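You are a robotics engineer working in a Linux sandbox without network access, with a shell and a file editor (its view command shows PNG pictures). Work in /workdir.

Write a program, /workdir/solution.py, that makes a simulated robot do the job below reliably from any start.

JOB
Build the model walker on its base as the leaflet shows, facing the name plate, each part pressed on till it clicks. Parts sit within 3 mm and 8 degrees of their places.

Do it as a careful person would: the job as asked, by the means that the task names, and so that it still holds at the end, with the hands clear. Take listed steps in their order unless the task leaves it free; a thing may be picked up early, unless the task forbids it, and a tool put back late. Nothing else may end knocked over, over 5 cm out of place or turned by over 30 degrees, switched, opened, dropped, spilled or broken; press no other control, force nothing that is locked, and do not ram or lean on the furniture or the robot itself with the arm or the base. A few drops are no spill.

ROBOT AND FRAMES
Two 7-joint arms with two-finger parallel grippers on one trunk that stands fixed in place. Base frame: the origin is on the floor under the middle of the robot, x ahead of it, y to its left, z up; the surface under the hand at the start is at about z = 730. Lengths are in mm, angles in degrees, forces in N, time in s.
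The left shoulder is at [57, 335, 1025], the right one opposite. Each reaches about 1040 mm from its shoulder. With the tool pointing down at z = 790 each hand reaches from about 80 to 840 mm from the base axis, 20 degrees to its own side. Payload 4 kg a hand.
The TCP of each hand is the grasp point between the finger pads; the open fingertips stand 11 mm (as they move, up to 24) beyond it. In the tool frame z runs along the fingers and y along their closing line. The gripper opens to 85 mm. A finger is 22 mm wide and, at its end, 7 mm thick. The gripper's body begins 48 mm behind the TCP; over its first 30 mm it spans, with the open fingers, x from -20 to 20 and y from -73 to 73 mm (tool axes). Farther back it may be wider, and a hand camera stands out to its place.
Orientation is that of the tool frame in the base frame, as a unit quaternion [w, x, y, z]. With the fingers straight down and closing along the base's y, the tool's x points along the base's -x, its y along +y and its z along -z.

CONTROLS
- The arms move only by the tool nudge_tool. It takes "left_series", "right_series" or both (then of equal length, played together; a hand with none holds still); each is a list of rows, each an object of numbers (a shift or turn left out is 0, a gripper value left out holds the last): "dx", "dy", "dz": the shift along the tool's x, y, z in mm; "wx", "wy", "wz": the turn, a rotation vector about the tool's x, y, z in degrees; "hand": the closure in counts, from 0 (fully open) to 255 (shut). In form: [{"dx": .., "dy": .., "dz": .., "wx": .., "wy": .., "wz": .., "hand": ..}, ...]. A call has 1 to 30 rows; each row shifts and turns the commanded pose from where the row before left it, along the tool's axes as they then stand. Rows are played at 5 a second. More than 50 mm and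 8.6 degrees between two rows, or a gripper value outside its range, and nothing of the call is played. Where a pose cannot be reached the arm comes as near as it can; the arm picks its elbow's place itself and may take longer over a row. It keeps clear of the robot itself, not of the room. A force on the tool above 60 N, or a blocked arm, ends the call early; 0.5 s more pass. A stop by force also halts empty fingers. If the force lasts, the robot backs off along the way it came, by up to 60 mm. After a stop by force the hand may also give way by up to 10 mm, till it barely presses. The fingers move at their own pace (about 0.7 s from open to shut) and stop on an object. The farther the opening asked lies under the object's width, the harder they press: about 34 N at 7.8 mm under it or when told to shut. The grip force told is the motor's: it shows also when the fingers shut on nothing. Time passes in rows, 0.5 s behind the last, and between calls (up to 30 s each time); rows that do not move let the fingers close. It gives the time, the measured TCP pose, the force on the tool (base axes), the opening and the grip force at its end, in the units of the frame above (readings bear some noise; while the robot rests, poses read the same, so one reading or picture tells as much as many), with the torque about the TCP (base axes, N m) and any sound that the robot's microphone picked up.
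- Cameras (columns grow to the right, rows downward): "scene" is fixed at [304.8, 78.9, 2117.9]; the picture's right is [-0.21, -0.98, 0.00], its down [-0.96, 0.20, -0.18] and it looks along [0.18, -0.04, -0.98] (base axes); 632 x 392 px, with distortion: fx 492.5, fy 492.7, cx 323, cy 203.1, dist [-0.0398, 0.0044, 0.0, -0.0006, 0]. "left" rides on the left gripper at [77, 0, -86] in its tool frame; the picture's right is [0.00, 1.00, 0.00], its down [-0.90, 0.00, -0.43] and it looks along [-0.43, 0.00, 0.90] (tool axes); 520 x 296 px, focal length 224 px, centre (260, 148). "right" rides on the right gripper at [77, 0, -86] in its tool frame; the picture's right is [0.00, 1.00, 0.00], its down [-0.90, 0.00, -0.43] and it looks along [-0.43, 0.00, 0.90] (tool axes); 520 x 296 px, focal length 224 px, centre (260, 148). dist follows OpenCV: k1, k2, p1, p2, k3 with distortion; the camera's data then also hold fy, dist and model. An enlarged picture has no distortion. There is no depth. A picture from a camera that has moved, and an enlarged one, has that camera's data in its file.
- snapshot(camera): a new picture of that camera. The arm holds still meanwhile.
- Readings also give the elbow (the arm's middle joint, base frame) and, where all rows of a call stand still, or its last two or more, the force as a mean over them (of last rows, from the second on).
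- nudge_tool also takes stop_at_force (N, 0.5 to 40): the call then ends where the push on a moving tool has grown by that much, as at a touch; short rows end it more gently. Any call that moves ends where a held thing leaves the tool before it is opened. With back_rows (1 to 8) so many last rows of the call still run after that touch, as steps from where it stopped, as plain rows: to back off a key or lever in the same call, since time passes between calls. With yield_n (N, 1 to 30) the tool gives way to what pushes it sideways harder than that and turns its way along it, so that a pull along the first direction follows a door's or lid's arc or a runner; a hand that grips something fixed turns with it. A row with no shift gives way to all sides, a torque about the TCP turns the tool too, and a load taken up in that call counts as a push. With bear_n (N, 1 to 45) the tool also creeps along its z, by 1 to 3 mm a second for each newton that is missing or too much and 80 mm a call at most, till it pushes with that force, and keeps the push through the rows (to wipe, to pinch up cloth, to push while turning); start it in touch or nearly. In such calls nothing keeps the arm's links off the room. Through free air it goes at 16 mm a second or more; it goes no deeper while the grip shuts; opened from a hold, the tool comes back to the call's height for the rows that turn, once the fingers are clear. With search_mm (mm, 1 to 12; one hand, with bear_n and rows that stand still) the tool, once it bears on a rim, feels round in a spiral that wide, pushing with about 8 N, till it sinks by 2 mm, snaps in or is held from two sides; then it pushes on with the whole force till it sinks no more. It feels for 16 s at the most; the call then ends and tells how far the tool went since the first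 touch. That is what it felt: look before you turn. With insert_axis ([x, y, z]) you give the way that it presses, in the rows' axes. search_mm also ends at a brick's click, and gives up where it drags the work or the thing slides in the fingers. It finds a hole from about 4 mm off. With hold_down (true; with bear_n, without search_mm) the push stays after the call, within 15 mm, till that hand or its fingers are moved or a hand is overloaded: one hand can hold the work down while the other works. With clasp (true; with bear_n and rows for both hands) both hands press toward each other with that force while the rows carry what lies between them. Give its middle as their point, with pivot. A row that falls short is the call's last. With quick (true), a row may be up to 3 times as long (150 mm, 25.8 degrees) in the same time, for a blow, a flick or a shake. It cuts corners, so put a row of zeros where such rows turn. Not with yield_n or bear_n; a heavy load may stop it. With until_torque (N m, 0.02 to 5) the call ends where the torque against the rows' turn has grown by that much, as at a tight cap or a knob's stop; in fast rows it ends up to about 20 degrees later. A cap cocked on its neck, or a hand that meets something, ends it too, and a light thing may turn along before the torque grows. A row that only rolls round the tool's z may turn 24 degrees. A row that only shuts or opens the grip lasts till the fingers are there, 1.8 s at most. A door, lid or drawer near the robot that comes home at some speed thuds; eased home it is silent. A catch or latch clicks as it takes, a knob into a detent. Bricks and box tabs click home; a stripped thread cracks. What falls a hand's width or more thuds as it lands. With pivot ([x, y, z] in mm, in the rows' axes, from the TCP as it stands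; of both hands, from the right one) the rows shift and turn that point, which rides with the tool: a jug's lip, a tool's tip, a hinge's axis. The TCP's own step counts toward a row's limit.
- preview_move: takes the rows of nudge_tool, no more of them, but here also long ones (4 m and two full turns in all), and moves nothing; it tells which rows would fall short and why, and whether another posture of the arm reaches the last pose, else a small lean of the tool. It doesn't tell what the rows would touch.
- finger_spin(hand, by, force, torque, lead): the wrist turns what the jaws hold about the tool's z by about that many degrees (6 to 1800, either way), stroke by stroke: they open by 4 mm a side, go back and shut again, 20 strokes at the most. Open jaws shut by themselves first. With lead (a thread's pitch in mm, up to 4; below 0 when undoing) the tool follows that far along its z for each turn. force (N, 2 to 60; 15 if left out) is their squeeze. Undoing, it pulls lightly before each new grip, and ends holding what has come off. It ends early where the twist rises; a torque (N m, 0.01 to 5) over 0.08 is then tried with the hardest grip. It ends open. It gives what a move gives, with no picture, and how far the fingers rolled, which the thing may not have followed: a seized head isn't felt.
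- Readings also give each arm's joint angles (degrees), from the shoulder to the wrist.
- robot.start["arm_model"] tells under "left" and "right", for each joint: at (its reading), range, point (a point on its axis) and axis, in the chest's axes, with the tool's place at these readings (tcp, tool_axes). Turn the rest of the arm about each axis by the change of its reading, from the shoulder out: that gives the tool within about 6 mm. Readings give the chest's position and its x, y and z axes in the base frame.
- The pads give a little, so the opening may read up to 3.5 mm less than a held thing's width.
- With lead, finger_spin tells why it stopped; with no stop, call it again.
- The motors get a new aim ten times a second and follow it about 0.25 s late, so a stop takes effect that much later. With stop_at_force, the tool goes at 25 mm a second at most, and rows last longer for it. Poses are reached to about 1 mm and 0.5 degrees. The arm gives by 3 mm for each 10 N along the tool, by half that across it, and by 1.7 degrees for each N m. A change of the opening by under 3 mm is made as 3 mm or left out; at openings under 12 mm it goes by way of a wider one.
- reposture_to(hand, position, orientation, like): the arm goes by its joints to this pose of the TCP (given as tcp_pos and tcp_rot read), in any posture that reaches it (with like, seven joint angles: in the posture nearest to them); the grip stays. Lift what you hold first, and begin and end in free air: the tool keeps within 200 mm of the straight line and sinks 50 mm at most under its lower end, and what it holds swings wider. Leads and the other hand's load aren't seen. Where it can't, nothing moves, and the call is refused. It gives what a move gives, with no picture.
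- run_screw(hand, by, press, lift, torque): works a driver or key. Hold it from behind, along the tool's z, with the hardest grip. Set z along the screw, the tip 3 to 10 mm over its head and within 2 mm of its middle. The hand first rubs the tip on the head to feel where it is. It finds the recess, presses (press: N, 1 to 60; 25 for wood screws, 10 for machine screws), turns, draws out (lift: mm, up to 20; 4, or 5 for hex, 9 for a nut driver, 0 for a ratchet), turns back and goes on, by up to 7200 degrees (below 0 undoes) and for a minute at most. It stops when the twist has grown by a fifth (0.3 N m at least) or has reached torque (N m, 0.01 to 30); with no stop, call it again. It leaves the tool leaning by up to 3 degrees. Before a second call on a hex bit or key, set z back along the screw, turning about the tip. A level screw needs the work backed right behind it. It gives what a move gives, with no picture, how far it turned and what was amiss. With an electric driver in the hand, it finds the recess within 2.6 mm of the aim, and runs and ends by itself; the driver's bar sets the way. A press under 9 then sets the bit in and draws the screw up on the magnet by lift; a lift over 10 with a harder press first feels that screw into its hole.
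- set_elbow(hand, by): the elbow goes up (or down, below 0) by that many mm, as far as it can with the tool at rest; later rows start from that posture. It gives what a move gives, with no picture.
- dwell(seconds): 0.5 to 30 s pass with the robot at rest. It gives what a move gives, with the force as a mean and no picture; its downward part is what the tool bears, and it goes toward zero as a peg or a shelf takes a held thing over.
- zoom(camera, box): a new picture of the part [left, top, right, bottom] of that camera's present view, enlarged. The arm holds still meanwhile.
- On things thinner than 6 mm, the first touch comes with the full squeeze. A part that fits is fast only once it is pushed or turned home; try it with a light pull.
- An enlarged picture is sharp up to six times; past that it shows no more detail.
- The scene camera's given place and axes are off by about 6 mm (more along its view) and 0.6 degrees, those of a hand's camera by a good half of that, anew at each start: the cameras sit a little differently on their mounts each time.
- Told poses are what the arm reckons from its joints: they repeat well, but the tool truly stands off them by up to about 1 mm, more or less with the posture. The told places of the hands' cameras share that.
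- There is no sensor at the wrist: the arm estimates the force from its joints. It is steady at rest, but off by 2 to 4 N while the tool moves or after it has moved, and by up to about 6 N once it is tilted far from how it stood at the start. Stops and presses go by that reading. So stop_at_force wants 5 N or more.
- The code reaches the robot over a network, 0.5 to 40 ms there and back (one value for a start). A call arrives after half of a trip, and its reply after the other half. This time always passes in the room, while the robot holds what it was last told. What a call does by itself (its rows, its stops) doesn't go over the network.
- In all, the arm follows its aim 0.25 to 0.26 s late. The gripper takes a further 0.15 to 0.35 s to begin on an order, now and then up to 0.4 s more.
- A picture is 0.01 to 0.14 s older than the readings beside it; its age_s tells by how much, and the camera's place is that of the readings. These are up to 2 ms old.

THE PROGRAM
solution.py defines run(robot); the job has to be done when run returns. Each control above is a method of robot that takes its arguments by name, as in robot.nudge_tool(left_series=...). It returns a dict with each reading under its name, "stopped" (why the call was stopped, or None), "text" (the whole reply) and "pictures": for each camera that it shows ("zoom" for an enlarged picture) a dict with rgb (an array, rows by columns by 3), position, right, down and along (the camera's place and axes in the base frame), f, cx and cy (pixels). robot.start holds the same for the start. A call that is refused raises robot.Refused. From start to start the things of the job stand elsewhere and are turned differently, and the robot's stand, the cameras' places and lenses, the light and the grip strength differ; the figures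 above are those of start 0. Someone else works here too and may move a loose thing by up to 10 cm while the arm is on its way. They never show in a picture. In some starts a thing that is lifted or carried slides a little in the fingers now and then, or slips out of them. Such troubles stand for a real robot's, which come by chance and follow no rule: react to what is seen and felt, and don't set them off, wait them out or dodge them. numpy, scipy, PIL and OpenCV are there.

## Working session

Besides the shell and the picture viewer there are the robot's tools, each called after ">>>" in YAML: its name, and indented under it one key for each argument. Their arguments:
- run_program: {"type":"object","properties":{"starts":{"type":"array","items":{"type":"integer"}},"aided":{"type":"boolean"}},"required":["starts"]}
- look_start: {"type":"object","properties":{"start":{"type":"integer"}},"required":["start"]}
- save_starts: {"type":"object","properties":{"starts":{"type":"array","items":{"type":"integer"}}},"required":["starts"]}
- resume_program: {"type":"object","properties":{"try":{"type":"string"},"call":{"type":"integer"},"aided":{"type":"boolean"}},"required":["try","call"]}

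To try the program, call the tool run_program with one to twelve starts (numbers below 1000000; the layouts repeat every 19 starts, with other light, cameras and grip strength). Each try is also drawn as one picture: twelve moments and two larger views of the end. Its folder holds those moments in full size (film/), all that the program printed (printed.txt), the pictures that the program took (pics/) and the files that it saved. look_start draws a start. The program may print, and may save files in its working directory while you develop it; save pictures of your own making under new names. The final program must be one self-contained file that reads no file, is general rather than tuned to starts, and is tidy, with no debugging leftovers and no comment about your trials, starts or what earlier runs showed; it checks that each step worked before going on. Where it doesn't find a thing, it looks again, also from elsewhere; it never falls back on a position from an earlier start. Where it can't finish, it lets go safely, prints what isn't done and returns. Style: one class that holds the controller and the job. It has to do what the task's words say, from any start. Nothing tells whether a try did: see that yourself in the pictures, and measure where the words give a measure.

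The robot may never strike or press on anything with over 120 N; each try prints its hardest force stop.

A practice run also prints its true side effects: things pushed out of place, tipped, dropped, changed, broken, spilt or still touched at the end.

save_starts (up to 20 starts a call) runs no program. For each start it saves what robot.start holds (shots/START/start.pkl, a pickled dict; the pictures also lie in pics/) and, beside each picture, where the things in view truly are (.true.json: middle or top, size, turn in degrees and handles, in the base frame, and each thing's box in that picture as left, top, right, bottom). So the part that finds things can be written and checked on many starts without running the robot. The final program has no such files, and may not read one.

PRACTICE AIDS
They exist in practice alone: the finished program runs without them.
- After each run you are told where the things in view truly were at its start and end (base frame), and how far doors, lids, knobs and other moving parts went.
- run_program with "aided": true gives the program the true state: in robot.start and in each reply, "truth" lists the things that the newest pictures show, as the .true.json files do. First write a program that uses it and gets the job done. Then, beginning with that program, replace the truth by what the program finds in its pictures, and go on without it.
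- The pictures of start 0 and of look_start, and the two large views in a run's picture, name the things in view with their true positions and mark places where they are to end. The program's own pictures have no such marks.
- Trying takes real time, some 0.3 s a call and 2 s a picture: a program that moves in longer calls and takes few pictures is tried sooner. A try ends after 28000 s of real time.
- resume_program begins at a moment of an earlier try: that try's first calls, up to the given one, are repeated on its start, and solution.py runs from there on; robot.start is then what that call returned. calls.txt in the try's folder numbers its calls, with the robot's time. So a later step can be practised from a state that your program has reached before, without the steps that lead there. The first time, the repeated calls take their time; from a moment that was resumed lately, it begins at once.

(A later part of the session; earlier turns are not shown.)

```bash
cd /workdir/runs; grep -v -E "sight|gap |aside|square|leaflet" 028_start42/say.txt | cut -c1-190 | sed -n '4,200p'
```

```text
  84.9 s  bent leg: left 33>60 w18, left 15>15 w17
  99.8 s    held 1.32 1.48 LOOSE changed [-1.1  0.1 -1.  -0.4  0.9 -1. ]
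 106.6 s  bent leg: left 15>15 w17
 119.1 s    walker 1.39 changed [-0.4 -0.5 -0.   0.   0.   0.1]
 119.1 s    held 1.35 1.38 fast changed [ 0.4  0.9  0.2 -0.   0.   0. ]
 122.0 s    held 1.34 1.37 fast changed [-0.  -0.1 -0.  -0.   0.   0. ]
 131.3 s    push 8.7/2 7.7/3 6.6/4 6.2/7 5.6/8 5.3/9 4.7/10 jam
 132.3 s    held 1.32 1.38 fast changed [ 0.   0.2  0.  -0.   0.   0. ]
 132.3 s    no click, off [ 0.2 -0.1  5.1]
 148.6 s    push 7.8/-0 5.7/-0 4.2/0 4.0/4 3.9/6 3.5/8 3.2/10 2.6/13 -1.1/12 click
 150.6 s  the bent leg is pressed home
 150.6 s    footing 0.78 plate 61 changed [0.5 0.3 0.1]
 150.6 s      bent leg 0.73 [ 0.2 -0.  -0.3 -0.7 -0.8  0.6] misfit 1.4
 152.1 s    footing 0.79 plate 56 changed [-0.5  1.1 -0.2]
 152.1 s      bent leg 0.69 [ 0.  -0.2 -0.2 -0.6 -0.9  0.7] misfit 1.4
 160.8 s    footing 0.79 plate 56 changed [ 0.7 -1.1  0.5]
 160.8 s      bent leg 0.75 [-0.3  0.1 -0.5 -0.4 -1.4 -0.2] misfit 2.2
 164.4 s    footing 0.74 plate 61 changed [-0.6  0.4 -0.5]
 164.4 s      bent leg 0.76 [-0.1 -0.5 -0.3 -0.  -1.1  0.5] misfit 1.7
 168.0 s    footing 0.77 plate 65 changed [-0.2  0.3 -0.3]
 168.0 s      bent leg 0.80 [ 0.1 -0.5 -0.3 -0.3 -0.5  1.3] misfit 0.9
 168.0 s  truing up the bent leg
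 179.0 s    footing 0.76 plate 63 changed [ 0.5 -0.7  0.4]
 179.0 s      bent leg 0.79 [-0.1 -0.7 -0.2 -0.3 -1.   0.6] misfit 1.6
 181.7 s    footing 0.77 plate 63 changed [ 0.4  0.3 -0.1]
 181.7 s      bent leg 0.79 [-0.2 -0.6  0.2 -0.2  0.   0.1] misfit 0.5
 184.6 s    footing 0.77 plate 60 changed [-0.4  1.  -0.2]
 184.6 s      bent leg 0.80 [ 0.  -0.6  0.1 -0.  -0.2 -0.1] misfit 0.6
 184.6 s    TRUE bent 0.6,-0.4,0.4/0/0
 184.6 s  straight leg: left 33>60 w18, left 15>15 w18
 201.0 s    held 1.33 1.40 LOOSE changed [-0.8 -0.1 -0.4 -0.5  0.7  0.9]
 207.8 s  straight leg: left 15>15 w18
 219.2 s    walker 1.37 changed [ 0.2 -0.  -0.  -0.  -0.   0.1]
 219.2 s    held 1.40 1.42 fast changed [-0.6  0.3 -0.3  0.   0.  -0. ]
 221.9 s    held 1.38 1.40 fast changed [-0. -0. -0. -0.  0.  0.]
 232.1 s    push 8.8/3 7.6/2 6.4/4 6.0/7 6.0/7 5.0/8 4.6/9 4.2/11 jam
 233.0 s    held 1.31 1.41 LOOSE changed [ 0.3 -0.2 -0.2 -0.3 -1.  -0.1]
 233.0 s    no click, off [ 0.2 -0.7  4.4]
 248.4 s    push 8.4/0 6.3/1 4.5/1 4.5/3 4.3/6 3.7/8 3.2/11 2.9/13 -0.6/11 click
 250.3 s  the straight leg is pressed home
 250.3 s    footing 0.80 plate 9 changed [-0.3 -0.1 -0. ]
 251.7 s    footing 0.79 plate 56 changed [ 0.6 -0.5 -0.2]
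 251.7 s      straight leg 0.66 [ 0.4  0.4 -0.  -0.1  0.1 -0. ] misfit 0.8
 251.7 s      bent leg 0.70 [ 0.1 -0.1  0.1 -0.6 -0.   0.6] misfit 0.7
 255.4 s    footing 0.78 plate 56 changed [-0.3  0.5  0.5]
 255.4 s      straight leg 0.74 [ 0.   0.1  0.1  0.2 -0.1 -0.5] misfit 0.3
 255.4 s      bent leg 0.73 [-0.2  0.  -0.2 -0.4 -0.6 -0.6] misfit 1.0
 259.2 s    footing 0.75 plate 61 changed [ 0.2  0.7 -0.2]
 259.2 s      straight leg 0.81 [-0.1 -0.4  0.1  0.5  0.1 -0.3] misfit 1.1
 259.2 s      bent leg 0.82 [-0.2 -0.5 -0.1  0.1 -0.3  0.1] misfit 0.9
 263.0 s    footing 0.79 plate 65 changed [-0.9 -0.5 -0.7]
 263.0 s      straight leg 0.83 [ 0.2 -0.1 -0.   0.3  0.4  0.3] misfit 1.0
 263.0 s      bent leg 0.82 [ 0.1 -0.5 -0.1 -0.1  0.2  1. ] misfit 0.5
 263.0 s    TRUE bent 0.6,-0.4,0.4/0/0 stra 0.3,-0.8,0.4/0/0
 263.0 s  hip: left 15>15 w27.6
 279.2 s    walker 1.32 changed [ 0.4  0.3  0.  -0.  -0.   0.3]
 279.2 s    play 0.73 [-0.5 -0.9  0.4] turned [-0.6 -0.6  0.1]
 279.2 s    play 0.79 [ 0. -0.  0.] turned [-0.1 -0.2  0.2]
 279.2 s    held 1.52 1.53 fast changed [-0.3  0.5 -0.2 -0.   0.   0. ]
 282.3 s    held 1.52 1.52 fast changed [-0. -0. -0. -0.  0.  0.]
 293.2 s    push 8.7/1 7.7/3 6.9/5 6.3/7 6.0/8 5.0/8 4.5/9 4.5/9 4.0/10 jam
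 294.1 s    held 1.52 1.52 fast changed [-0.  0. -0. -0.  0.  0.]
 294.1 s    no click, off [ 0.4 -1.   4.6]
 311.0 s    push 7.6/0 5.6/1 3.6/1 2.5/1 2.4/4 2.3/8 2.5/11 2.3/15 2.0/18 1.4/21 -1.1/20 click
 312.9 s  the hip is pressed home
 312.9 s    footing 0.80 plate 49 changed [ 0.4 -0.7  0.5]
 312.9 s      hip 0.78 [ 0.   0.6 -0.   0.  -0.1 -0.8] misfit 0.6
 312.9 s    TRUE bent 0.6,-0.4,-0.6/0/0 stra 0.3,-0.8,0.4/-1/0 hip -0.5,-0.4,0.5/-1/0
 312.9 s  torso: left 15>15 w43.1
 322.0 s  looking for the torso
 326.8 s    from the hand: 1.33
 326.8 s    the torso is at [749. -72. 754.] up [0.01 0.   1.  ]
 354.2 s    closer torso 1.42 [2.  0.8]
 354.2 s  torso!: right 15>15 w76.2
 375.0 s    walker 1.32 changed [ 1.1 -0.1 -0.   0.  -0.  -0.5]
 375.0 s    play 0.87 [ 0.6 -0.4  0.6] turned [1.6 0.6 0.3]
 375.0 s    held 1.40 1.41 fast changed [ 0.4 -0.5  0.4 -0.   0.   0. ]
 378.0 s    held 1.43 1.44 fast changed [-0.  0. -0. -0.  0.  0.]
 385.4 s    push 8.8/1 8.8/4 8.8/8 8.8/10 tip
 393.5 s    push 8.4/2 7.7/4 6.4/6 6.1/8 5.8/10 4.7/11 jam
 394.3 s    held 1.41 1.42 fast changed [-0. -0. -0. -0.  0.  0.]
 394.3 s    no click, off [-1.1 -1.1  4.9]
 413.0 s    push 8.0/1 5.6/0 4.6/3 4.5/8 4.3/8 3.4/10 2.8/13 -0.8/11 click
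 414.7 s  the torso is pressed home
 414.7 s    footing 0.79 plate 32 changed [ 1.6 -0.2  0.9]
 414.7 s      torso 0.77 [-0.5  0.3 -0.2  0.2 -0.2 -1. ] misfit 0.7
 414.7 s    TRUE bent 0.6,-0.4,0.4/0/0 stra 0.3,-0.8,0.4/-1/0 hip 0.5,-0.1,0.5/-1/0 tors 0.5,-0.1,0.5/-1/0
 414.7 s  claw arm: right 38>60 w22, left 15>15 w22
 442.5 s    held 1.47 1.55 LOOSE changed [-0.1 -0.6  0.3 -0.2  0.7 -0.2]
 447.4 s  claw arm: right 15>15 w22
 467.7 s    walker 1.30 changed [-0.   0.3 -0.  -0.  -0.  -0.3]
 467.7 s    play 0.73 [-0.4 -0.6  0. ] turned [-0.3 -0.1 -0.8]
 467.7 s    held 0.69 1.28 LOOSE changed [ -7.1  -0.8 -12.3  -0.2   9.   -0.9]
 472.1 s  trouble: the claw arm has shifted too far in the fingers
 479.7 s  claw arm: right 15>15 w22
 496.3 s    walker 1.30 changed [-1.2  1.  -0.   0.   0.  -0.6]
 496.3 s    play 0.78 [0.4 0.4 0.6] turned [ 0.2  0.6 -0.2]
 496.3 s    held 1.48 1.54 fast changed [ 0.2 -0.5  0.2  0.   0.  -0. ]
 499.4 s    held 1.48 1.53 fast changed [ 0.  0.  0.  0.  0. -0.]
 508.4 s    push 7.3/2/-0.6 6.0/4/-0.7 5.3/7/-0.5 4.2/8/-0.1 3.7/9/-0.1 3.7/11/0.1 jam
 509.2 s    held 1.45 1.51 fast changed [ 0.  0.  0.  0.  0. -0.]
 509.2 s    no click, off [-0.1  0.   4.2]
 513.3 s    walker 1.27 changed [-0.7  1.   0.  -0.   0.  -0.8]
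 513.3 s    play 0.78 [-0.   1.   0.8] turned [-0.6  0.7  0. ]
 513.3 s    held 1.49 1.54 fast changed [-0.1 -0.  -0.   0.   0.  -0. ]
 516.8 s    held 1.49 1.53 fast changed [ 0.  0.  0.  0.  0. -0.]
 525.8 s    push 7.3/1/0.1 5.9/2/-0.1 5.5/6/0.3 4.0/8/0.2 3.8/9/0.2 3.3/10/0.6 jam
 526.5 s    held 1.46 1.51 fast changed [ 0.  0.  0.  0.  0. -0.]
 526.5 s    no click, off [ 0.1 -0.6  3.8]
 540.4 s    push 7.7/-1/-0.2 6.5/-0/-0.1 4.1/-2/0.1 3.7/2/0.4 3.7/5/0.2 3.3/9/0.2 -0.2/7/0.8 click
 542.1 s  the claw arm is pressed home
 542.1 s    footing 0.81 plate 0 changed [ 0.4  0.5 -0. ]
 543.9 s    footing 0.75 plate 61 changed [ 0.1 -1.4  0.1]
 543.9 s      claw arm 0.75 [-0.9  1.9  0.6 -0.7  1.1 -1.2] misfit 2.4
 543.9 s    TRUE bent 0.4,0.6,0.4/0/1 stra 0.1,0.2,0.4/0/1 hip 0.2,0.8,0.5/-1/0 tors 0.2,0.9,0.5/-1/1 claw -0.2,2.1,1.2/-1/1
 543.9 s  lamp arm: left 27>45 w22
 564.9 s    walker 1.30 changed [-0.8  1.9 -0.  -0.  -0.  -1.3]
 564.9 s    play 0.71 [-0.3 -0.7  1.7] turned [-0.5 -2.   0. ]
 564.9 s    held 1.33 1.38 fast changed [ 0.3  0.4  0.3 -0.   0.   0. ]
 568.1 s    held 1.26 1.45 LOOSE changed [ 0.4 -0.1 -0.5 -0.1 -2.4 -0. ]
 574.8 s    push 7.7/2/-0.3 7.5/4/-0.4 7.2/10/-0.3 jam
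 575.5 s    held 1.44 1.44 fast changed [-0.  -0.1 -0.   0.  -0.   0. ]
 575.5 s    no click, off [1.3 0.1 7.7]
 579.7 s    walker 1.28 changed [-1.1  1.1  0.  -0.  -0.  -0.4]
 579.7 s    play 0.75 [-1.  -0.2  1. ] turned [-0.5 -1.1  1.3]
 579.7 s    held 1.46 1.47 fast changed [-0.   0.1 -0.   0.  -0.  -0. ]
 583.0 s    held 1.47 1.47 fast changed [-0.  -0.1 -0.  -0.  -0.  -0. ]
 592.6 s    push 7.4/2/-0.1 6.3/5/0.1 5.5/7/-0.4 5.2/9/-0.3 4.5/8/-0.1 4.1/9/0.0 3.7/10/0.5 jam
 593.5 s    held 1.45 1.46 fast changed [ 0. -0.  0.  0. -0.  0.]
 593.5 s    no click, off [ 0.8 -1.1  4.3]
 596.1 s  trouble: the lamp arm does not go onto its peg
 602.9 s    footing 0.57 plate 74 changed [-2.   2.4 -0.5]
 607.5 s    footing 0.80 plate 22 changed [-2.1  0.9 -1. ]
 607.5 s      claw arm 0.78 [ 0.1  0.3 -0.3  0.6 -0.4 -0.4] misfit 0.6
 607.5 s  lamp arm: left 15>15 w22
 622.5 s    walker 1.25 changed [ 0.2  0.5 -0.   0.  -0.   0.3]
 622.5 s    play 0.69 [-0.1 -0.7  0.8] turned [-0.4 -0.8  0.1]
 622.5 s    held 1.48 1.49 fast changed [-1.   0.4 -0.7  0.   0.  -0. ]
 625.5 s    held 1.48 1.51 fast changed [-0.1  0.  -0.   0.   0.  -0. ]
 635.2 s    push 6.8/1/0.1 5.6/2/0.0 4.9/5/-0.2 4.2/7/-0.1 4.1/7/0.1 3.7/9/0.1 2.7/10/0.7 jam
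 636.0 s    held 1.47 1.49 fast changed [ 0.1  0.   0.   0.   0.  -0. ]
 636.0 s    no click, off [ 0.6 -0.9  3.3]
 651.2 s    push 7.7/1/-1.0 5.4/0/-1.1 4.2/2/-0.4 3.8/4/-0.3 3.3/7/0.4 2.9/9/0.5 1.9/11/1.1 1.4/14/1.0 -1.4/12/1.2 click
 653.0 s  the lamp arm is pressed home
 653.0 s    footing 0.85 plate 0 changed [0.1 0.3 0. ]
 655.0 s    footing 0.86 plate 0 changed [-0.6 -1.4  0. ]
 658.3 s    footing 0.79 plate 12 changed [2.2 0.8 0. ]
 661.5 s    footing 0.68 plate 62 changed [-0.2  1.9  0.5]
 661.5 s      lamp arm 0.75 [-0.7 -2.7  0.6  0.7 -1.   0.3] misfit 3.0
 661.5 s      claw arm 0.77 [-0.6 -0.3  0.3  1.8  0.5 -2.1] misfit 1.3
 661.5 s    TRUE bent 0.4,0.6,0.4/0/0 stra 0.1,0.2,0.4/-1/0 hip -0.7,0.6,0.5/-1/0 tors 0.2,0.9,0.5/-2/1 claw -0.2,2.1,1.2/-3/1 lamp 0.2,-0.1,0.2/0/0
 661.5 s  head: left 15>15 w26
 678.7 s    walker 1.18 changed [-1.3 -1.3 -0.   0.  -0.  -1.9]
 678.7 s    play 0.64 [1.  0.1 0.7] turned [ 1.5  1.3 -0.7]
 678.7 s    held 1.32 1.39 fast changed [-0.2  0.3 -0.1  0.   0.   0. ]
 681.8 s    held 1.31 1.35 fast changed [ 0.1  0.   0.  -0.   0.   0. ]
 692.0 s    push 8.6/1 7.6/3 6.3/5 5.8/6 5.5/8 4.6/8 4.3/9 3.7/11 jam
 692.9 s    held 1.27 1.31 fast changed [-0.  0. -0.  0.  0. -0.]
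 692.9 s    no click, off [ 0.8 -0.9  3.9]
 710.0 s    push 7.8/1 5.4/1 4.0/1 3.9/4 3.9/8 3.6/10 2.9/14 -1.0/9 click
 711.7 s  the head is pressed home
 711.7 s    footing 0.86 plate 0 changed [-1.3 -1.8 -0. ]
 713.4 s    footing 0.87 plate 0 changed [-0.7  0.  -0. ]
 716.6 s    footing 0.79 plate 18 changed [ 2.3 -0.1  0. ]
 720.0 s    footing 0.68 plate 62 changed [-0.7  2.4 -0.4]
 720.0 s      head 0.75 [-1.3 -1.8  0.1  2.6 -1.9 -1.7] misfit 3.4
 720.0 s      lamp arm 0.78 [-1.4 -3.   1.1  0.9 -1.8  0.3] misfit 3.7
 720.0 s      claw arm 0.78 [-1.2 -0.6 -0.5  1.6 -1.1 -2.6] misfit 1.8
 723.6 s    footing 0.66 plate 62 changed [-0.9 -1.2 -0.7]
 723.6 s      head 0.80 [ 0.7 -1.3 -0.   0.3  1.8 -0.7] misfit 2.0
 723.6 s      lamp arm 0.70 [ 0.8 -1.8  0.8  0.9 -1.4  0.1] misfit 2.0
 723.6 s      claw arm 0.86 [ 0.  -0.4 -0.3  1.2 -0.5 -2. ] misfit 1.0
 723.6 s  truing up the head
 733.8 s    footing 0.78 plate 60 changed [-0.   0.3  0.8]
 743.2 s    footing 0.77 plate 61 changed [ 0.   0.2 -0. ]
 743.2 s      head 0.79 [-0.3  0.2  0.   1.  -0.7  0.2] misfit 0.6
 743.2 s      lamp arm 0.78 [-0.2 -0.6  0.9 -0.5 -1.4  1.4] misfit 0.8
 743.2 s      claw arm 0.77 [-0.7  0.3 -0.4  0.3 -0.8 -1.1] misfit 1.0
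 743.2 s    TRUE bent 0.4,0.6,0.4/0/0 stra 0.1,0.2,-0.6/-1/0 hip 0.2,0.8,0.5/0/1 tors 0.0,1.9,0.5/-1/1 claw -0.2,2.1,0.2/-1/1 lamp -0.1,0.9,1.2/2/2 head -0.2,2.0,0.5/0/1
 750.7 s  the walker is built
ERR bent 0.4,0.6,0.4/0/0 stra 0.1,0.2,-0.6/-1/0 hip 0.2,0.8,0.5/0/1 tors 0.0,1.9,0.5/-1/1 claw -0.2,2.1,0.2/-1/1 lamp -0.1,0.9,1.2/2/2 head -0.2,2.0,0.5/0/1
```

```bash
cd /workdir/dev; cat mk.sh; wc -l src/*.py; ls ../runs | tail -5
```

```text
#!/bin/sh
cd /workdir/dev
if [ "$1" = final ]; then cat src/[a-z]_*.py | grep -v '#DEV$' > ../solution.py; else cat src/[a-z]_*.py rec.py > ../solution.py; fi
python3 -m py_compile ../solution.py; rm -rf ../__pycache__; wc -l ../solution.py
  287 src/a_geometry.py
  289 src/b_vision.py
  179 src/c_motion.py
  521 src/d_job.py
  544 src/e_exec.py
 1820 total
027_start39
027_start41
028_start42
028_start43
028_start44
```

```bash
cd /workdir/dev; cat src/a_geometry.py src/b_vision.py
```

```text
"""Build the model walker on its base: legs, hip, torso, arms and head, each pressed on till it clicks.

The parts are known by their shapes. They are found in the pictures by their outlines and then measured
by fitting their edges. A planner picks hand and grip, and sets a part down in between where no single
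grip suits both the way it lies and its seat. Poses are 4 x 4 matrices, in mm; angles are in degrees.
"""
from types import SimpleNamespace as Record

import cv2
import numpy as np
from numpy.linalg import inv, norm
from scipy.spatial import ConvexHull
from scipy.spatial.transform import Rotation

TABLE = 730.0
HANDS = ("left", "right")
LEGS = ("bent leg", "straight leg")


# ---------------------------------------------------------------- poses

def unit(v):
    return v / (norm(v, axis=-1, keepdims=True) + 1e-12)


def dot(a, b):
    return (a * b).sum(-1)


def frame(place=(0, 0, 0), axes=np.eye(3)):
    pose = np.eye(4)
    pose[:3, :3], pose[:3, 3] = axes, place
    return pose


def shift(x=0.0, y=0.0, z=0.0):
    return frame((x, y, z))


def turn(axis, angle):
    return frame(axes=Rotation.from_euler(axis, angle, degrees=True).as_matrix())


def twist(step):
    """The pose made by a shift and a rotation vector."""
    return frame(step[:3], Rotation.from_rotvec(step[3:], degrees=True).as_matrix())


def untwist(pose):
    return np.r_[pose[:3, 3], Rotation.from_matrix(pose[:3, :3]).as_rotvec(degrees=True)]


def swing(a, b):
    """The least rotation that takes direction a to direction b."""
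    return frame(axes=Rotation.align_vectors([b], [a])[0].as_matrix())


def upright(pose):
    """The pose stood exactly on the table."""
    return shift(*pose[:2, 3], TABLE) @ turn("z", np.degrees(np.arctan2(pose[1, 0], pose[0, 0])))


def apply(pose, points):
    return np.asarray(points) @ np.swapaxes(pose[..., :3, :3], -1, -2) + (
        pose[..., None, :3, 3] if pose.ndim > 2 else pose[:3, 3])


def apart(a, b, point=(0, 0, 0)):
    """How far two poses differ: mm at the given point, and degrees."""
    return norm(apply(a, point) - apply(b, point)), norm(untwist(inv(a) @ b)[3:])


def line(a, b, stride=30.0, swerve=8.0):
    """Poses in even steps from a (left out) to b."""
    step = untwist(inv(a) @ b)
    count = int(max(norm(step[:3]) / stride, norm(step[3:]) / swerve)) + 1
    return [a @ twist(step * (i + 1) / count) for i in range(count)]


# ---------------------------------------------------------------- shapes

BACKGROUND, TAN, ORANGE, TEAL, DARK, SOIL, YELLOW, BLACK, HOLLOW, FINGER = range(10)
RGB = np.array([[82, 82, 82], [190, 158, 100], [190, 85, 36], [25, 110, 135], [55, 55, 55], [172, 128, 80],
                [160, 135, 30], [25, 25, 25], [70, 55, 30], [40, 40, 40]], float)


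def solid(colour, rings, bevel=0.0):
    """A convex body whose corners lie on rings of equal length."""
    count, size = np.shape(rings)[:2]
    corners = np.array(rings, float).reshape(-1, 3)
    faces = [[r * size + i, r * size + (i + 1) % size, (r + 1) * size + (i + 1) % size, (r + 1) * size + i]
             for r in range(count - 1) for i in range(size)]
    faces += [list(range(size)), list(range((count - 1) * size, count * size))]
    middle = corners.mean(0)
    centres = np.array([corners[f].mean(0) for f in faces])
    normals = unit(np.array([np.cross(corners[f[len(f) // 2]] - corners[f[0]],
                                      corners[f[-(len(f) // 4)]] - corners[f[len(f) // 4]]) for f in faces]))
    normals *= np.sign(dot(centres - middle, normals))[:, None]
    sides = {}
    for number, face in enumerate(faces):
        for ends in zip(face, face[1:] + face[:1]):
            sides.setdefault(tuple(sorted(ends)), []).append(number)
    return Record(colour=colour, corners=corners, faces=faces, normals=normals, offsets=dot(normals, centres),
                  edges=np.array([[*ends, *pair] for ends, pair in sides.items()]), bevel=bevel, trim=False,
                  middle=middle, radius=norm(corners - middle, axis=1).max())


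def loft(colour, *levels, bevel=0.0):
    """A body through level rectangles, each given as z, middle x, middle y, width and depth."""
    return solid(colour, [[[x + a * w / 2, y + b * d / 2, z] for a, b in ((-1, -1), (1, -1), (1, 1), (-1, 1))]
                          for z, x, y, w, d in levels], bevel)


def box(colour, xs, ys, zs, bevel=1.0):
    return loft(colour, *[(z, np.mean(xs), np.mean(ys), np.ptp(xs), np.ptp(ys)) for z in zs], bevel=bevel)


def drum(colour, axis, centre, *levels, sides=12):
    """A round body along axis 0, 1 or 2; each level is a place on that axis and a radius."""
    angles = np.arange(sides) * 2 * np.pi / sides
    return solid(colour, [np.roll(np.c_[centre[0] + r * np.cos(angles), centre[1] + r * np.sin(angles),
                                        np.full(sides, at)], axis + 1, 1) for at, r in levels])


def peg(x, y, z, width=8.0, height=9.0):
    return loft(DARK, (z, x, y, width, width), (z + height - 2, x, y, width, width),
                (z + height, x, y, width - 2.3, width - 2.3))


def trim(body):
    """Mark a body as ornament: it is seen, but bears nothing."""
    body.trim = True
    return body


def socket(x, width):
    return trim(box(HOLLOW, (x - width / 2, x + width / 2), (-width / 2, width / 2), (-0.03, 0.7), 0))


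def skin_of(bodies, pitch=1.0):
    """Points all over the outside of the bodies, and their colours."""
    points, colours = [], []
    for body in bodies:
        for face, normal in zip(body.faces, body.normals):
            ring = body.corners[face]
            first = unit(ring[1] - ring[0])
            axes = np.array([first, np.cross(normal, first)])
            flat = (ring - ring[0]) @ axes.T
            ticks = [np.linspace(low, high, int((high - low) / pitch) + 2)
                     for low, high in zip(flat.min(0), flat.max(0))]
            grid = ring[0] + np.stack(np.meshgrid(*ticks), -1).reshape(-1, 2) @ axes
            grid = grid[(grid @ body.normals.T - body.offsets).max(1) < 0.3]
            points.append(grid)
            colours.append(np.full(len(grid), body.colour))
    points, colours = np.vstack(points), np.concatenate(colours)
    outside = np.all([(points @ b.normals.T - b.offsets).max(1) > -0.02 - 0.3 * (colours == b.colour)
                      for b in bodies], 0)
    return points[outside], colours[outside]


def edges_of(bodies, pitch=1.7):
    """Samples along all edges: the axis of the rounding, its way, both faces' normals and its radius."""
    rows = []
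    for body in bodies:
        for a, b, left, right in body.edges:
            start, span = body.corners[a], body.corners[b] - body.corners[a]
            one, two = body.normals[left], body.normals[right]
            count = max(1, int((norm(span) - 2 * body.bevel) / pitch))
            core = start + np.outer(np.arange(1, count + 1) / (count + 1), span)
            core -= body.bevel * (one + two) / (1 + one @ two)
            rows.append(np.c_[core, np.tile(np.r_[unit(span), one, two, body.bevel], (count, 1))])
    return np.vstack(rows)


def rests_of(corners, centre):
    """The ways a shape lies stably on a level top at z = 0, with its centre over the origin."""
    found = []
    for up in -ConvexHull(corners).equations[:, :3]:
        pose = swing(up, (0, 0, 1)) @ frame(-centre)
        points = apply(pose, corners)
        low = points[:, 2].min()
        foot = cv2.convexHull(points[points[:, 2] < low + 0.4, :2].astype(np.float32))
        found.append((cv2.pointPolygonTest(foot, (0, 0), True), shift(z=-low) @ pose))
    rests = []
    for margin, pose in sorted(found, key=lambda item: -item[0]):
        if margin > 0.5 and all(pose[2, :3] @ other[2, :3] < 0.985 for other in rests):
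            rests.append(pose)
    return rests


def part(bodies, seat=(0, 0, 0), parents=(), pinches=(), beside=(), handles=(), laid=(0, 0, 1), hover=(0, 0, 16),
         peg_height=9.0, overhung=False):
    """A part of the kit, with its origin at the mouth of its socket and the walker's axes.

    seat: its origin on the finished walker; parents: the parts it is pressed onto; pinches: pairs of
    faces to hold it by, as axis, middle and width; beside: other parts to keep in view at its joint;
    handles: more pinches, fit only to shift it on the table; laid: the side that is up when it is laid
    out; hover: where it waits, from its seat, before it is pressed on; overhung: pressing it tips the
    parts under it, whose joints then bear less.
    """
    firm = [body for body in bodies if not body.trim]
    corners = np.vstack([body.corners for body in firm])
    centre = np.average([body.middle for body in firm], 0, [ConvexHull(body.corners).volume for body in firm])
    rests = sorted(rests_of(corners, centre), key=lambda rest: -rest[2, :3] @ laid)
    skin, colours = skin_of(bodies)
    return Record(bodies=bodies, corners=corners, centre=centre, rests=rests, skin=skin, colours=colours,
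                  shell=skin_of(firm)[0], edges=edges_of(bodies), radius=norm(corners - centre, axis=1).max(),
                  seat=shift(*seat), parents=parents, pinches=pinches, beside=beside, handles=handles,
                  hover=shift(*hover), peg_height=peg_height, overhung=overhung, most=21.0 if overhung else 34.0,
                  crown=corners[corners[:, 2] > corners[:, 2].max() - 0.5].mean(0))


def leg(seat, knee, top, *extra):
    bodies = [box(TAN, (-11.9, 11.9), (-12, 19.2), (0, 13)),
              solid(DARK, [[[-w, y, 0], [w, y, 0], [w, y, h], [-w, y, h]]
                           for w, y, h in ((11.9, -12, 13), (11.7, -22.8, 3.9))]),
              loft(TAN, (13, 0, 2.1, 13, 14), (38.1, 0, knee, 15.9, 19), bevel=0.2),
              loft(TAN, (38.1, 0, knee, 12.7, 14.1), (60.1, 0, top, 16, 17.6), bevel=0.2),
              box(DARK, (-8.5, 8.5), (top - 9, top + 9), (60.1, 70.2)), peg(0, top, 70.2),
              trim(drum(DARK, 0, (2, 16), (-7.6, 4.5), (7.6, 4.5))),
              trim(drum(DARK, 0, (knee, 38.2), (-8.7, 6), (8.7, 6))), socket(0, 10), *extra]
    return part(bodies, seat, ("base",), [("x", (0, top, 65), 17), ("y", (0, top, 65), 18)],
                handles=[("y", (0, -1.8, 4), 42)], laid=(1, 0, 0))


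def arm(side, *tool):
    bodies = [box(ORANGE, (-7.05, 7.05), (-11, 11), (0, 14)),
              box(TAN, (side * 7.6, side * 20.8), (-8.1, 8.1), (-29, 11.8)),
              box(TAN, (side * 7.55, side * 26.55), (-28.1, 12.9), (-44.3, -28.3)),
              trim(drum(DARK, 0, (0, 3.8), (side * 19.6, 5.5), (side * 21.6, 5.5))),
              trim(drum(DARK, 0, (3, -36.4), (side * 25.1, 5.5), (side * 27.1, 5.5))), socket(0, 8), *tool]
    pinches = [("y", (0, 0, 7), 22), ("x", (side * 6.9, 0, 6), 27.9), ("x", (side * 17, -8, -36), 19)]
    handles = [("y", (side * 14.2, 0, -14), 16.2), ("z", (side * 17, -20, -36.3), 16)]
    return part(bodies, (side * 32, 0, 128), ("torso",), pinches, ("hip",), handles, laid=(1, 0, 0),
                hover=(side * 12, 0, 15), peg_height=7.0, overhung=True)


def kit():
    """The parts in the leaflet's order. The walker faces -y, where the base has its name plate."""
    return {
        "base": part([drum(BLACK, 2, (0, 0), (0, 62.3), (13, 58), sides=48),
                      drum(SOIL, 2, (0, 0), (12, 56), (14, 56), sides=48),
                      box(ORANGE, (-20.2, 20.2), (-62.9, -57.9), (1.8, 12), 0.5),
                      peg(-21, -12, 14, 7.8, 8.8), peg(21, 12, 14, 7.8, 8.8)]),
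        "bent leg": leg((-21, -12, 14), -8.1, 11.9, box(ORANGE, (-7.1, 7.1), (-20.2, -16.1), (32.1, 45.1))),
        "straight leg": leg((21, 12, 14), -5, -12),
        "hip": part([box(TAN, (-31.1, 31.1), (-12, 12), (0, 16)), box(ORANGE, (-10, 10), (-15.6, -12), (1.2, 15.2)),
                     peg(0, 0, 16, 10), socket(-21, 10), socket(21, 10)],
                    (0, 0, 84), LEGS, [("y", (0, -1.8, 8), 27.6), ("x", (0, 0, 8), 62.2)]),
        "torso": part([box(DARK, (-16.1, 16.1), (-12.7, 12.7), (0, 12.2)),
                       loft(TAN, (12.2, 0, 0, 38.9, 30.3), (20.6, 0, -1.6, 48.2, 35.3), (35.9, 0, -1.6, 48.2, 35.3),
                            (42, 0, 0.8, 42.7, 30.7), bevel=1),
                       box(DARK, (-15, 15), (16, 23.8), (13.9, 38)), peg(0, 0, 42),
                       trim(box(ORANGE, (-20.1, 4.8), (-19.3, -18.3), (21.4, 34.5), 0)),
                       *[box(DARK, (side * 23, side * 38.1), (-8, 8), (18, 28)) for side in (-1, 1)],
                       *[peg(side * 32, 0, 28, 6, 7) for side in (-1, 1)], socket(0, 12)],
                      (0, 0, 100), ("hip",), [("y", (0, 2.3, 28), 43.1), ("x", (0, 0, 23), 76.2)], LEGS),
        "claw arm": arm(-1, *[box(DARK, (x - 2, x + 2), (-42.2, -28.1), (-41.1, -31.4), 0.5) for x in (-23.7, -10.4)]),
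        "lamp arm": arm(1, drum(DARK, 1, (-36.3, 17.05), (-36.8, 6.5), (-28.1, 6.1)),
                        trim(drum(YELLOW, 1, (-36.3, 17.05), (-37.1, 6.2), (-36.8, 6.2)))),
        "head": part([box(TAN, (-13, 13), (-13, 13), (0, 13.3)),
                      loft(TAN, (13.3, 0, 0, 26, 26), (21, 0, 1.9, 20.6, 18.7), bevel=1),
                      box(TEAL, (-10.5, 10.5), (-15, -13), (4.4, 11.4), 0.7), socket(0, 10)],
                     (0, 0, 142), ("torso",), [("x", (0, 0, 7), 26), ("y", (0, -1, 8), 28)],
                     ("claw arm", "lamp arm")),
    }


def misfit(piece, offset):
    """How far a twist takes a part from its seat, in level mm at its middle or its top; 2.5 degrees count as 1 mm."""
    points = np.array([piece.centre, piece.crown])
    return max(*norm((apply(twist(offset), points) - points)[:, :2], axis=1), norm(offset[3:]) / 2.5)


def joined(parts):
    """The shape of the given parts on their seats."""
    bodies = []
    for piece in parts:
        place = piece.seat[:3, 3]
        bodies += [Record(**{**vars(body), "corners": body.corners + place, "middle": body.middle + place,
                             "offsets": body.offsets + body.normals @ place}) for body in piece.bodies]
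    whole = {key: np.vstack([apply(piece.seat, getattr(piece, key)) for piece in parts])
             for key in ("corners", "skin", "shell")}
    return Record(bodies=bodies, edges=edges_of(bodies), centre=parts[-1].seat[:3, 3] * (0, 0, 1),
                  colours=np.concatenate([piece.colours for piece in parts]), rests=[np.eye(4)], **whole)


# ---------------------------------------------------------------- seeing

OPPONENT = np.array([[0.117, 0.117, 0.117], [0.7, 0, -0.7], [0.4, -0.8, 0.4]])
TINTS = np.zeros((len(RGB), 4), np.float32)
TINTS[[TAN, YELLOW], 0], TINTS[SOIL, 1], TINTS[ORANGE, 2], TINTS[TEAL, 3] = 1, 1, 1.4, 1.8
SOIL_HUE = 0.495
LIKELY, SURE = 0.95, 1.15  # scores of a fit, by colours and edges
PLAIN = 0.5  # the share of its edges that show a part to be there
STANDING = np.array([20, 20, 0.01, 0.01, 0.01, 20])
UNTURNED = np.array([20, 20, 0.01, 0.01, 0.01, 0.01])
ON_TABLE = np.array([20, 20, 0.7, 0.7, 0.7, 20])
HELD_FAST = np.array([3, 3, 0.02, 0.05, 0.05, 0.1])
PIVOTED = np.array([4, 1, 0.02, 1.2, 10, 1.2])
< truncated lines 301-307 >
...icture's dull mid-tones grey."""
    pixels = cv2.blur(rgb.astype(np.float32), (3, 3)).reshape(-1, 3)
    gains = np.ones(3)
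    for spread in (0.14, 0.07, 0.04):
        share = pixels * gains / ((pixels * gains).sum(1, keepdims=True) + 1)
        dull = (np.ptp(share, axis=1) < spread) & (pixels.mean(1) > 35) & (pixels.max(1) < 240)
        if dull.sum() > 500:
            grey = np.median(pixels[dull] / pixels[dull].mean(1, keepdims=True), 0)
            gains = 1 / grey
    return gains


def camera_pose(picture):
    u, _, v = np.linalg.svd(np.array([picture["right"], picture["down"], picture["along"]]).T)
    return frame(picture["position"], u @ v)


def hue_of(rgb):
    """From about 0.36 for the parts' tan to 0.68 for their orange."""
    return (rgb[..., 0] - rgb[..., 1]) / np.maximum(rgb[..., 0] - rgb[..., 2], 1)


def lens_of(picture):
    return {"f": picture["f"], "middle": np.array([picture["cx"], picture["cy"]]) - 0.5,
            "size": np.array(picture["rgb"].shape[1::-1])}


def develop(picture, camera, rim=None):
    """A view: the camera's pose and lens, opponent colours for edges, and each pixel's share in the kit's tints."""
    rgb = (cv2.GaussianBlur(picture["rgb"].astype(np.float32), (0, 0), 0.8) * camera.gains).astype(np.float32)
    red, green, blue = np.moveaxis(rgb / (rgb.sum(2, keepdims=True) + 25), 2, 0)
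    warm = np.clip((red - blue - 0.055) / 0.06, 0, 1)
    redder, orange = [np.clip((hue_of(rgb) - start) / 0.06, 0, 1) for start in (0.42, 0.55)]
    teal = np.clip((blue - red - 0.03) / 0.07, 0, 1) * (blue > 0.9 * green)
    tints = np.dstack([warm * (1 - redder), warm * (redder - orange), warm * orange, teal]) * TINTS.max(0)
    return Record(**lens_of(picture), pose=camera_pose(picture) @ camera.correction, rgb=rgb, tints=tints,
                  shades=(rgb @ OPPONENT.T).astype(np.float32), hiding=[], rim=rim)


def project(view, points):
    local = apply(inv(view.pose), points)
    return local[..., :2] / np.maximum(local[..., 2:], 1) * view.f + view.middle


def rays_through(view, pixels):
    flat = (pixels - view.middle) / view.f
    return unit(np.concatenate([flat, np.ones(flat.shape[:-1] + (1,))], -1)) @ view.pose[:3, :3].T


def over_table(view, points):
    """Whether the lines of sight through the points end on the table, not on the floor, whose wood is tan too."""
    eye = view.pose[:3, 3]
    ends = eye + (points - eye) * (TABLE - eye[2]) / np.minimum((points - eye)[..., 2:], -1e-6)
    return (ends - view.rim[:3, 3]) @ view.rim[:3, 0] > 4


def sample(image, pixels):
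    return cv2.remap(image, pixels.astype(np.float32), None, cv2.INTER_LINEAR)


def in_picture(view, pixels, border=0):
    return ((pixels >= border) & (pixels <= view.size - 1 - border)).all(-1)


def cast(things, eye, rays, inset=0.0):
    """For each ray the depth, the colour and the number of the first of the things (shape, pose) that it meets."""
    depth, colour, owner = np.full(len(rays), np.inf), np.zeros(len(rays), int), np.full(len(rays), -1)
    for number, (shape, pose) in enumerate(things):
        origin, ways = apply(inv(pose), eye), rays @ pose[:3, :3]
        for body in shape.bodies:
            to = body.middle - origin
            near = np.nonzero(to @ to - (ways @ to) ** 2 < body.radius ** 2)[0]
            slope = ways[near] @ body.normals.T + 1e-12
            at = (body.offsets - inset - body.normals @ origin) / slope
            enter, leave = np.where(slope < 0, at, -np.inf).max(1), np.where(slope > 0, at, np.inf).min(1)
            hit = (enter < leave) & (enter > 0) & (enter < depth[near])
            depth[near[hit]], colour[near[hit]], owner[near[hit]] = enter[hit], body.colour, number
    return depth, colour, owner


def visible_edges(view, shape, pose, others):
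    """The shape's edge samples that the view shows, in the shape's frame, with the colour step due across each."""
    eye = view.pose[:3, 3]
    core, along, one, two, bevel = np.split(shape.edges, [3, 6, 9, 12], 1)
    sight = core - apply(inv(pose), eye)
    front_one, front_two = dot(sight, one) < 0, dot(sight, two) < 0
    across = unit(np.cross(sight, along))
    across *= np.sign(dot(across, one + two))[:, None]
    rim = front_one ^ front_two
    points = core + bevel * np.where(rim[:, None], across, unit(one + two))
    keep = rim | (front_one & front_two & (dot(one, two) < 0.9))
    keep &= in_picture(view, project(view, apply(pose, points)), 5) & (abs(dot(unit(sight), along)) < 0.97)
    points, across, along = points[keep], across[keep], along[keep]
    things = [(shape, pose), *others, *view.hiding]
    sight = apply(pose, points) - eye
    keep = cast(things, eye, unit(sight), 0.3)[0] > norm(sight, axis=1) - 0.5
    points, across, along = points[keep], across[keep], along[keep]
    inner, outer = [cast(things, eye, unit(apply(pose, points + side * across) - eye))[1] for side in (-0.8, 0.8)]
    keep = (inner != FINGER) & (outer != FINGER)
    step = (RGB[outer] - RGB[inner])[keep] @ OPPONENT.T
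    coloured = norm(step[:, 1:], axis=1) > 20
    return Record(points=points[keep], across=across[keep], along=along[keep], step=unit(step), coloured=coloured,
                  worth=np.where(coloured, 1, np.where(inner == outer, 0.3, 0.5)[keep]))


def match_edges(view, edges, pose, reach):
    """For each edge sample: its place, its cross direction, how far across it the picture's edge lies, and a weight."""
    points, across, along = apply(pose, edges.points), edges.across @ pose[:3, :3].T, edges.along @ pose[:3, :3].T
    pixel = apply(inv(view.pose), points)[:, 2].mean() / view.f
    half = int(max(2, reach / pixel))
    ticks = np.arange(-half - 2, half + 3) * pixel
    probes = points[:, None] + across[:, None] * ticks[:, None]
    profile = np.mean([sample(view.shades, project(view, probes + side * along[:, None]))
                       for side in (-0.6, 0, 0.6)], 0)
    slope = (profile[:, 2:] - profile[:, :-2]) / 2
    answer = np.where(edges.coloured[:, None], dot(slope, edges.step[:, None]), 2 * abs(slope[..., 0]))
    before, here, after = answer[:, :-2], answer[:, 1:-1], answer[:, 2:]
    peaks = np.where((here >= after) & (here > before), here, 0) * np.exp(-(ticks[2:-2] / (half * pixel)) ** 2)
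    best = np.arange(len(points)), peaks.argmax(1)
    bend = np.minimum(before[best] - 2 * here[best] + after[best], -1e-6)
    offset = ticks[2:-2][best[1]] + pixel * np.clip((before[best] - after[best]) / (2 * bend), -0.5, 0.5)
    strength = np.clip((here[best] - 0.7) / np.where(edges.coloured, 3.5, 2.5), 0, 1) * (peaks[best] > 0)
    return points, across, offset, edges.worth * strength


def lever(axes, points, across):
    """How far a small twist about the given axes moves the points along their cross directions."""
    across = across @ axes[:3, :3]
    return np.c_[across, np.radians(np.cross(apply(inv(axes), points), across))]


def fit(views, shape, pose, spread, axes=np.eye(4), others=(), reaches=(4, 2, 1), mount=None):
    """Refine a pose by the edges in the views; return it with the share of edges that then agree.

    spread is how far the given pose may be off, along and about the given axes. With mount, how far
    the camera's place on the hand may be off, that place is refined too and written into the views.
    """
    axes = frame(apply(pose, shape.centre), axes[:3, :3])
    first, cameras, total, agree = pose, [view.pose for view in views], np.zeros(12), 0.0
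    prior = 1 / np.r_[spread, np.full(6, 1e-4) if mount is None else mount] ** 2
    for reach in reaches:
        seen = [visible_edges(view, shape, pose, others) for view in views]
        if min(len(edges.points) for edges in seen) < 12:
            return pose, 0.0
        for _ in range(3):
            matrix, vector, shares = np.diag(prior), -prior * total, []
            for view, edges in zip(views, seen):
                points, across, offset, weight = match_edges(view, edges, pose, reach)
                shares.append((weight * np.exp(-(offset / 0.6) ** 2)).sum() / edges.worth.sum())
                weight = weight / (1 + (offset / (0.3 * reach)) ** 2) / (0.4 * reach) ** 2
                rows = np.c_[lever(axes, points, across), -lever(view.pose, points, across)]
                matrix, vector = matrix + rows.T @ (rows * weight[:, None]), vector + rows.T @ (weight * offset)
            total = total + np.linalg.solve(matrix, vector)
            pose, agree = axes @ twist(total[:6]) @ inv(axes) @ first, min(shares)
            if mount is not None:
                for view, camera in zip(views, cameras):
                    view.pose = camera @ twist(total[6:])
    return pose, agree


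def overlap(view, shape, pose, others=()):
    """How well the colours in and closely round the shape agree with the view, from 0 to 1."""
    outline = project(view, apply(pose, shape.corners))
    low, high = outline.min(0), outline.max(0)
    rim = 0.06 * (high - low).max()
    pixels = np.stack(np.meshgrid(*np.linspace(low - rim, high + rim, 72).T), -1)
    rays = rays_through(view, pixels).reshape(-1, 3)
    _, colour, owner = cast([(shape, pose), *others, *view.hiding], view.pose[:3, 3], rays)
    own = (owner == 0).reshape(72, 72)
    near = cv2.dilate(own.astype(np.uint8), np.ones((7, 7))).ravel() > 0
    counted = near & (colour != FINGER) & (colour != HOLLOW) & in_picture(view, pixels).ravel()
    counted &= np.where(owner < 0, over_table(view, view.pose[:3, 3] + rays), (owner == 0) | ~TINTS[colour].any(1))
    due, seen = TINTS[colour[counted]], sample(view.tints, pixels).reshape(-1, 4)[counted]
    return 2 * (due * seen).sum() / ((due ** 2).sum() + (seen ** 2).sum() + 30)


def without(view, things):
    """The view with the tints of known things blanked, but for the base's soil."""
    mask = np.zeros(view.size[::-1], np.uint8)
    for shape, pose in things:
        for body in shape.bodies:
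            if body.colour != SOIL and TINTS[body.colour].any():
                grown = body.middle + (body.corners - body.middle) * (1 + 2.5 / body.radius)
                outline = np.clip(project(view, apply(pose, grown)), -3000, 3000).astype(np.int32)
                cv2.fillConvexPoly(mask, cv2.convexHull(outline), 1)
    return Record(**{**vars(view), "tints": view.tints * (mask == 0)[..., None]})


def level_grid(low, count, level, cell):
    xs, ys = np.meshgrid(low[0] + cell * np.arange(count[0]), low[1] + cell * np.arange(count[1]))
    return np.dstack([xs, ys, np.full_like(xs, level)])


def from_above(views, grid):
    """The views' tints on a level grid."""
    total, count = 0, 1e-6
    for view in views:
        pixels = project(view, grid)
        shown = in_picture(view, pixels)[..., None]
        tints = sample(view.tints, pixels)
        tints[..., :2] *= over_table(view, grid)[..., None]
        total, count = total + tints * shown, count + shown
    return (total / count).astype(np.float32)


def blobs(views, low, high, tints, cell=2.0):
    """Middle and area of each patch of the given tints between two corners of the table."""
    grid = level_grid(low, (np.subtract(high, low) / cell).astype(int), TABLE + 15, cell)
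    mask = (from_above(views, grid) @ tints > 0.5).astype(np.uint8)
    _, _, stats, middles = cv2.connectedComponentsWithStats(cv2.morphologyEx(mask, cv2.MORPH_CLOSE, np.ones((5, 5))))
    return [(low + cell * middle, area * cell ** 2)
            for middle, area in zip(middles[1:], stats[1:, cv2.CC_STAT_AREA]) if area * cell ** 2 > 200]


def table_rim(view):
    """A frame on the table's front edge, where its white top gives way to the floor; its x points onto the table."""
    rims = np.array([shift(x, 0, TABLE) @ turn("z", angle / 2) for x in range(280, 500, 2) for angle in range(-10, 11)])
    pixels = [project(view, apply(rims, level_grid((x, -300), (1, 61), 0, 10)[:, 0])) for x in (-3.5, 3.5)]
    outer, inner = [sample(view.rgb, at)[..., 2] for at in pixels]
    step = np.clip((inner - outer) / (inner + 10), -0.5, 0.5) * in_picture(view, pixels[0], 2)
    return rims[step.mean(1).argmax()]


def leaflet_foot(views, things):
    """Where the leaflet stands behind the things, by the lower edge of its pictures: y span, x midway, and slope."""
    points = np.vstack([apply(pose, shape.corners)[:, :2] for shape, pose in things])
    grid = level_grid((points.min(0) + points.max(0)) / 2 + (120, -230), (130, 230), TABLE, 2.0)
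    printed = from_above(views, grid) @ (1, 1, 1, 0) > 0.3
    for shape, pose in things:
        outline = project(views[0], apply(pose, shape.corners)).astype(np.float32)
        middle, radius = cv2.minEnclosingCircle(outline)
        printed &= norm(project(views[0], grid) - middle, axis=2) > 1.25 * radius
    xs, ys = grid[cv2.morphologyEx(printed.astype(np.uint8), cv2.MORPH_OPEN, np.ones((3, 3))) > 0][:, :2].T
    if len(xs) < 500:
        return None
    span = np.array([ys.min(), ys.max()])
    x, slope = max((np.percentile(xs - slope * (ys - span.mean()), 0.3), slope) for slope in np.arange(-0.2, 0.2, 0.01))
    return Record(span=span, x=x - 20, slope=slope)


def search(views, shape, rests, spot, radius, floor=TABLE, cell=1.5):
    """Poses of a shape near a spot whose outline suits views from one place: (score, pose), the best first."""
    eye, level, found = views[0].pose[:3, 3], floor + apply(rests[0], shape.centre)[2], []
    pad = int(radius / cell)
    for rest in rests:
        order = np.argsort(apply(rest, shape.skin)[:, 2])
        poses = np.array([shift(*spot, floor) @ turn("z", yaw) @ rest for yaw in range(0, 360, 10)])
        sight = apply(poses, shape.skin[order]) - eye
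        if sight[..., 2].max() > -15:
            continue
        flat = eye[:2] + sight[..., :2] * (level - eye[2]) / sight[..., 2:]
        low = flat.min((0, 1)) - 6 * cell
        cells = np.rint((flat - low) / cell).astype(int)
        count = cells.max((0, 1)) + 7
        image = from_above(views, level_grid(low - pad * cell, count + 2 * pad, level, cell))
        energy, scores = (image ** 2) @ TINTS[shape.colours].any(0).astype(np.float32), []
        for pose, (columns, rows) in zip(poses, np.swapaxes(cells, 1, 2)):
            colours = np.zeros(count[::-1], np.uint8)
            colours[rows, columns] = shape.colours[order]
            colours = np.where(colours, colours, cv2.morphologyEx(colours, cv2.MORPH_CLOSE, np.ones((3, 3))))
            due = cv2.GaussianBlur(TINTS[colours], (0, 0), 0.6)
            near = cv2.dilate((colours > 0).astype(np.float32), np.ones((11, 11)))
            score = 2 * cv2.matchTemplate(image, due, cv2.TM_CCORR) / (
                (due ** 2).sum() + cv2.matchTemplate(energy, near, cv2.TM_CCORR))
            _, best, _, place = cv2.minMaxLoc(score)
            scores.append((best, shift(*(np.array(place) - pad) * cell) @ pose))
        found += [scores[i - 1] for i in range(len(scores)) if scores[i - 2][0] <= scores[i - 1][0] >= scores[i][0]]
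    return sorted(found, key=lambda item: -item[0])
```

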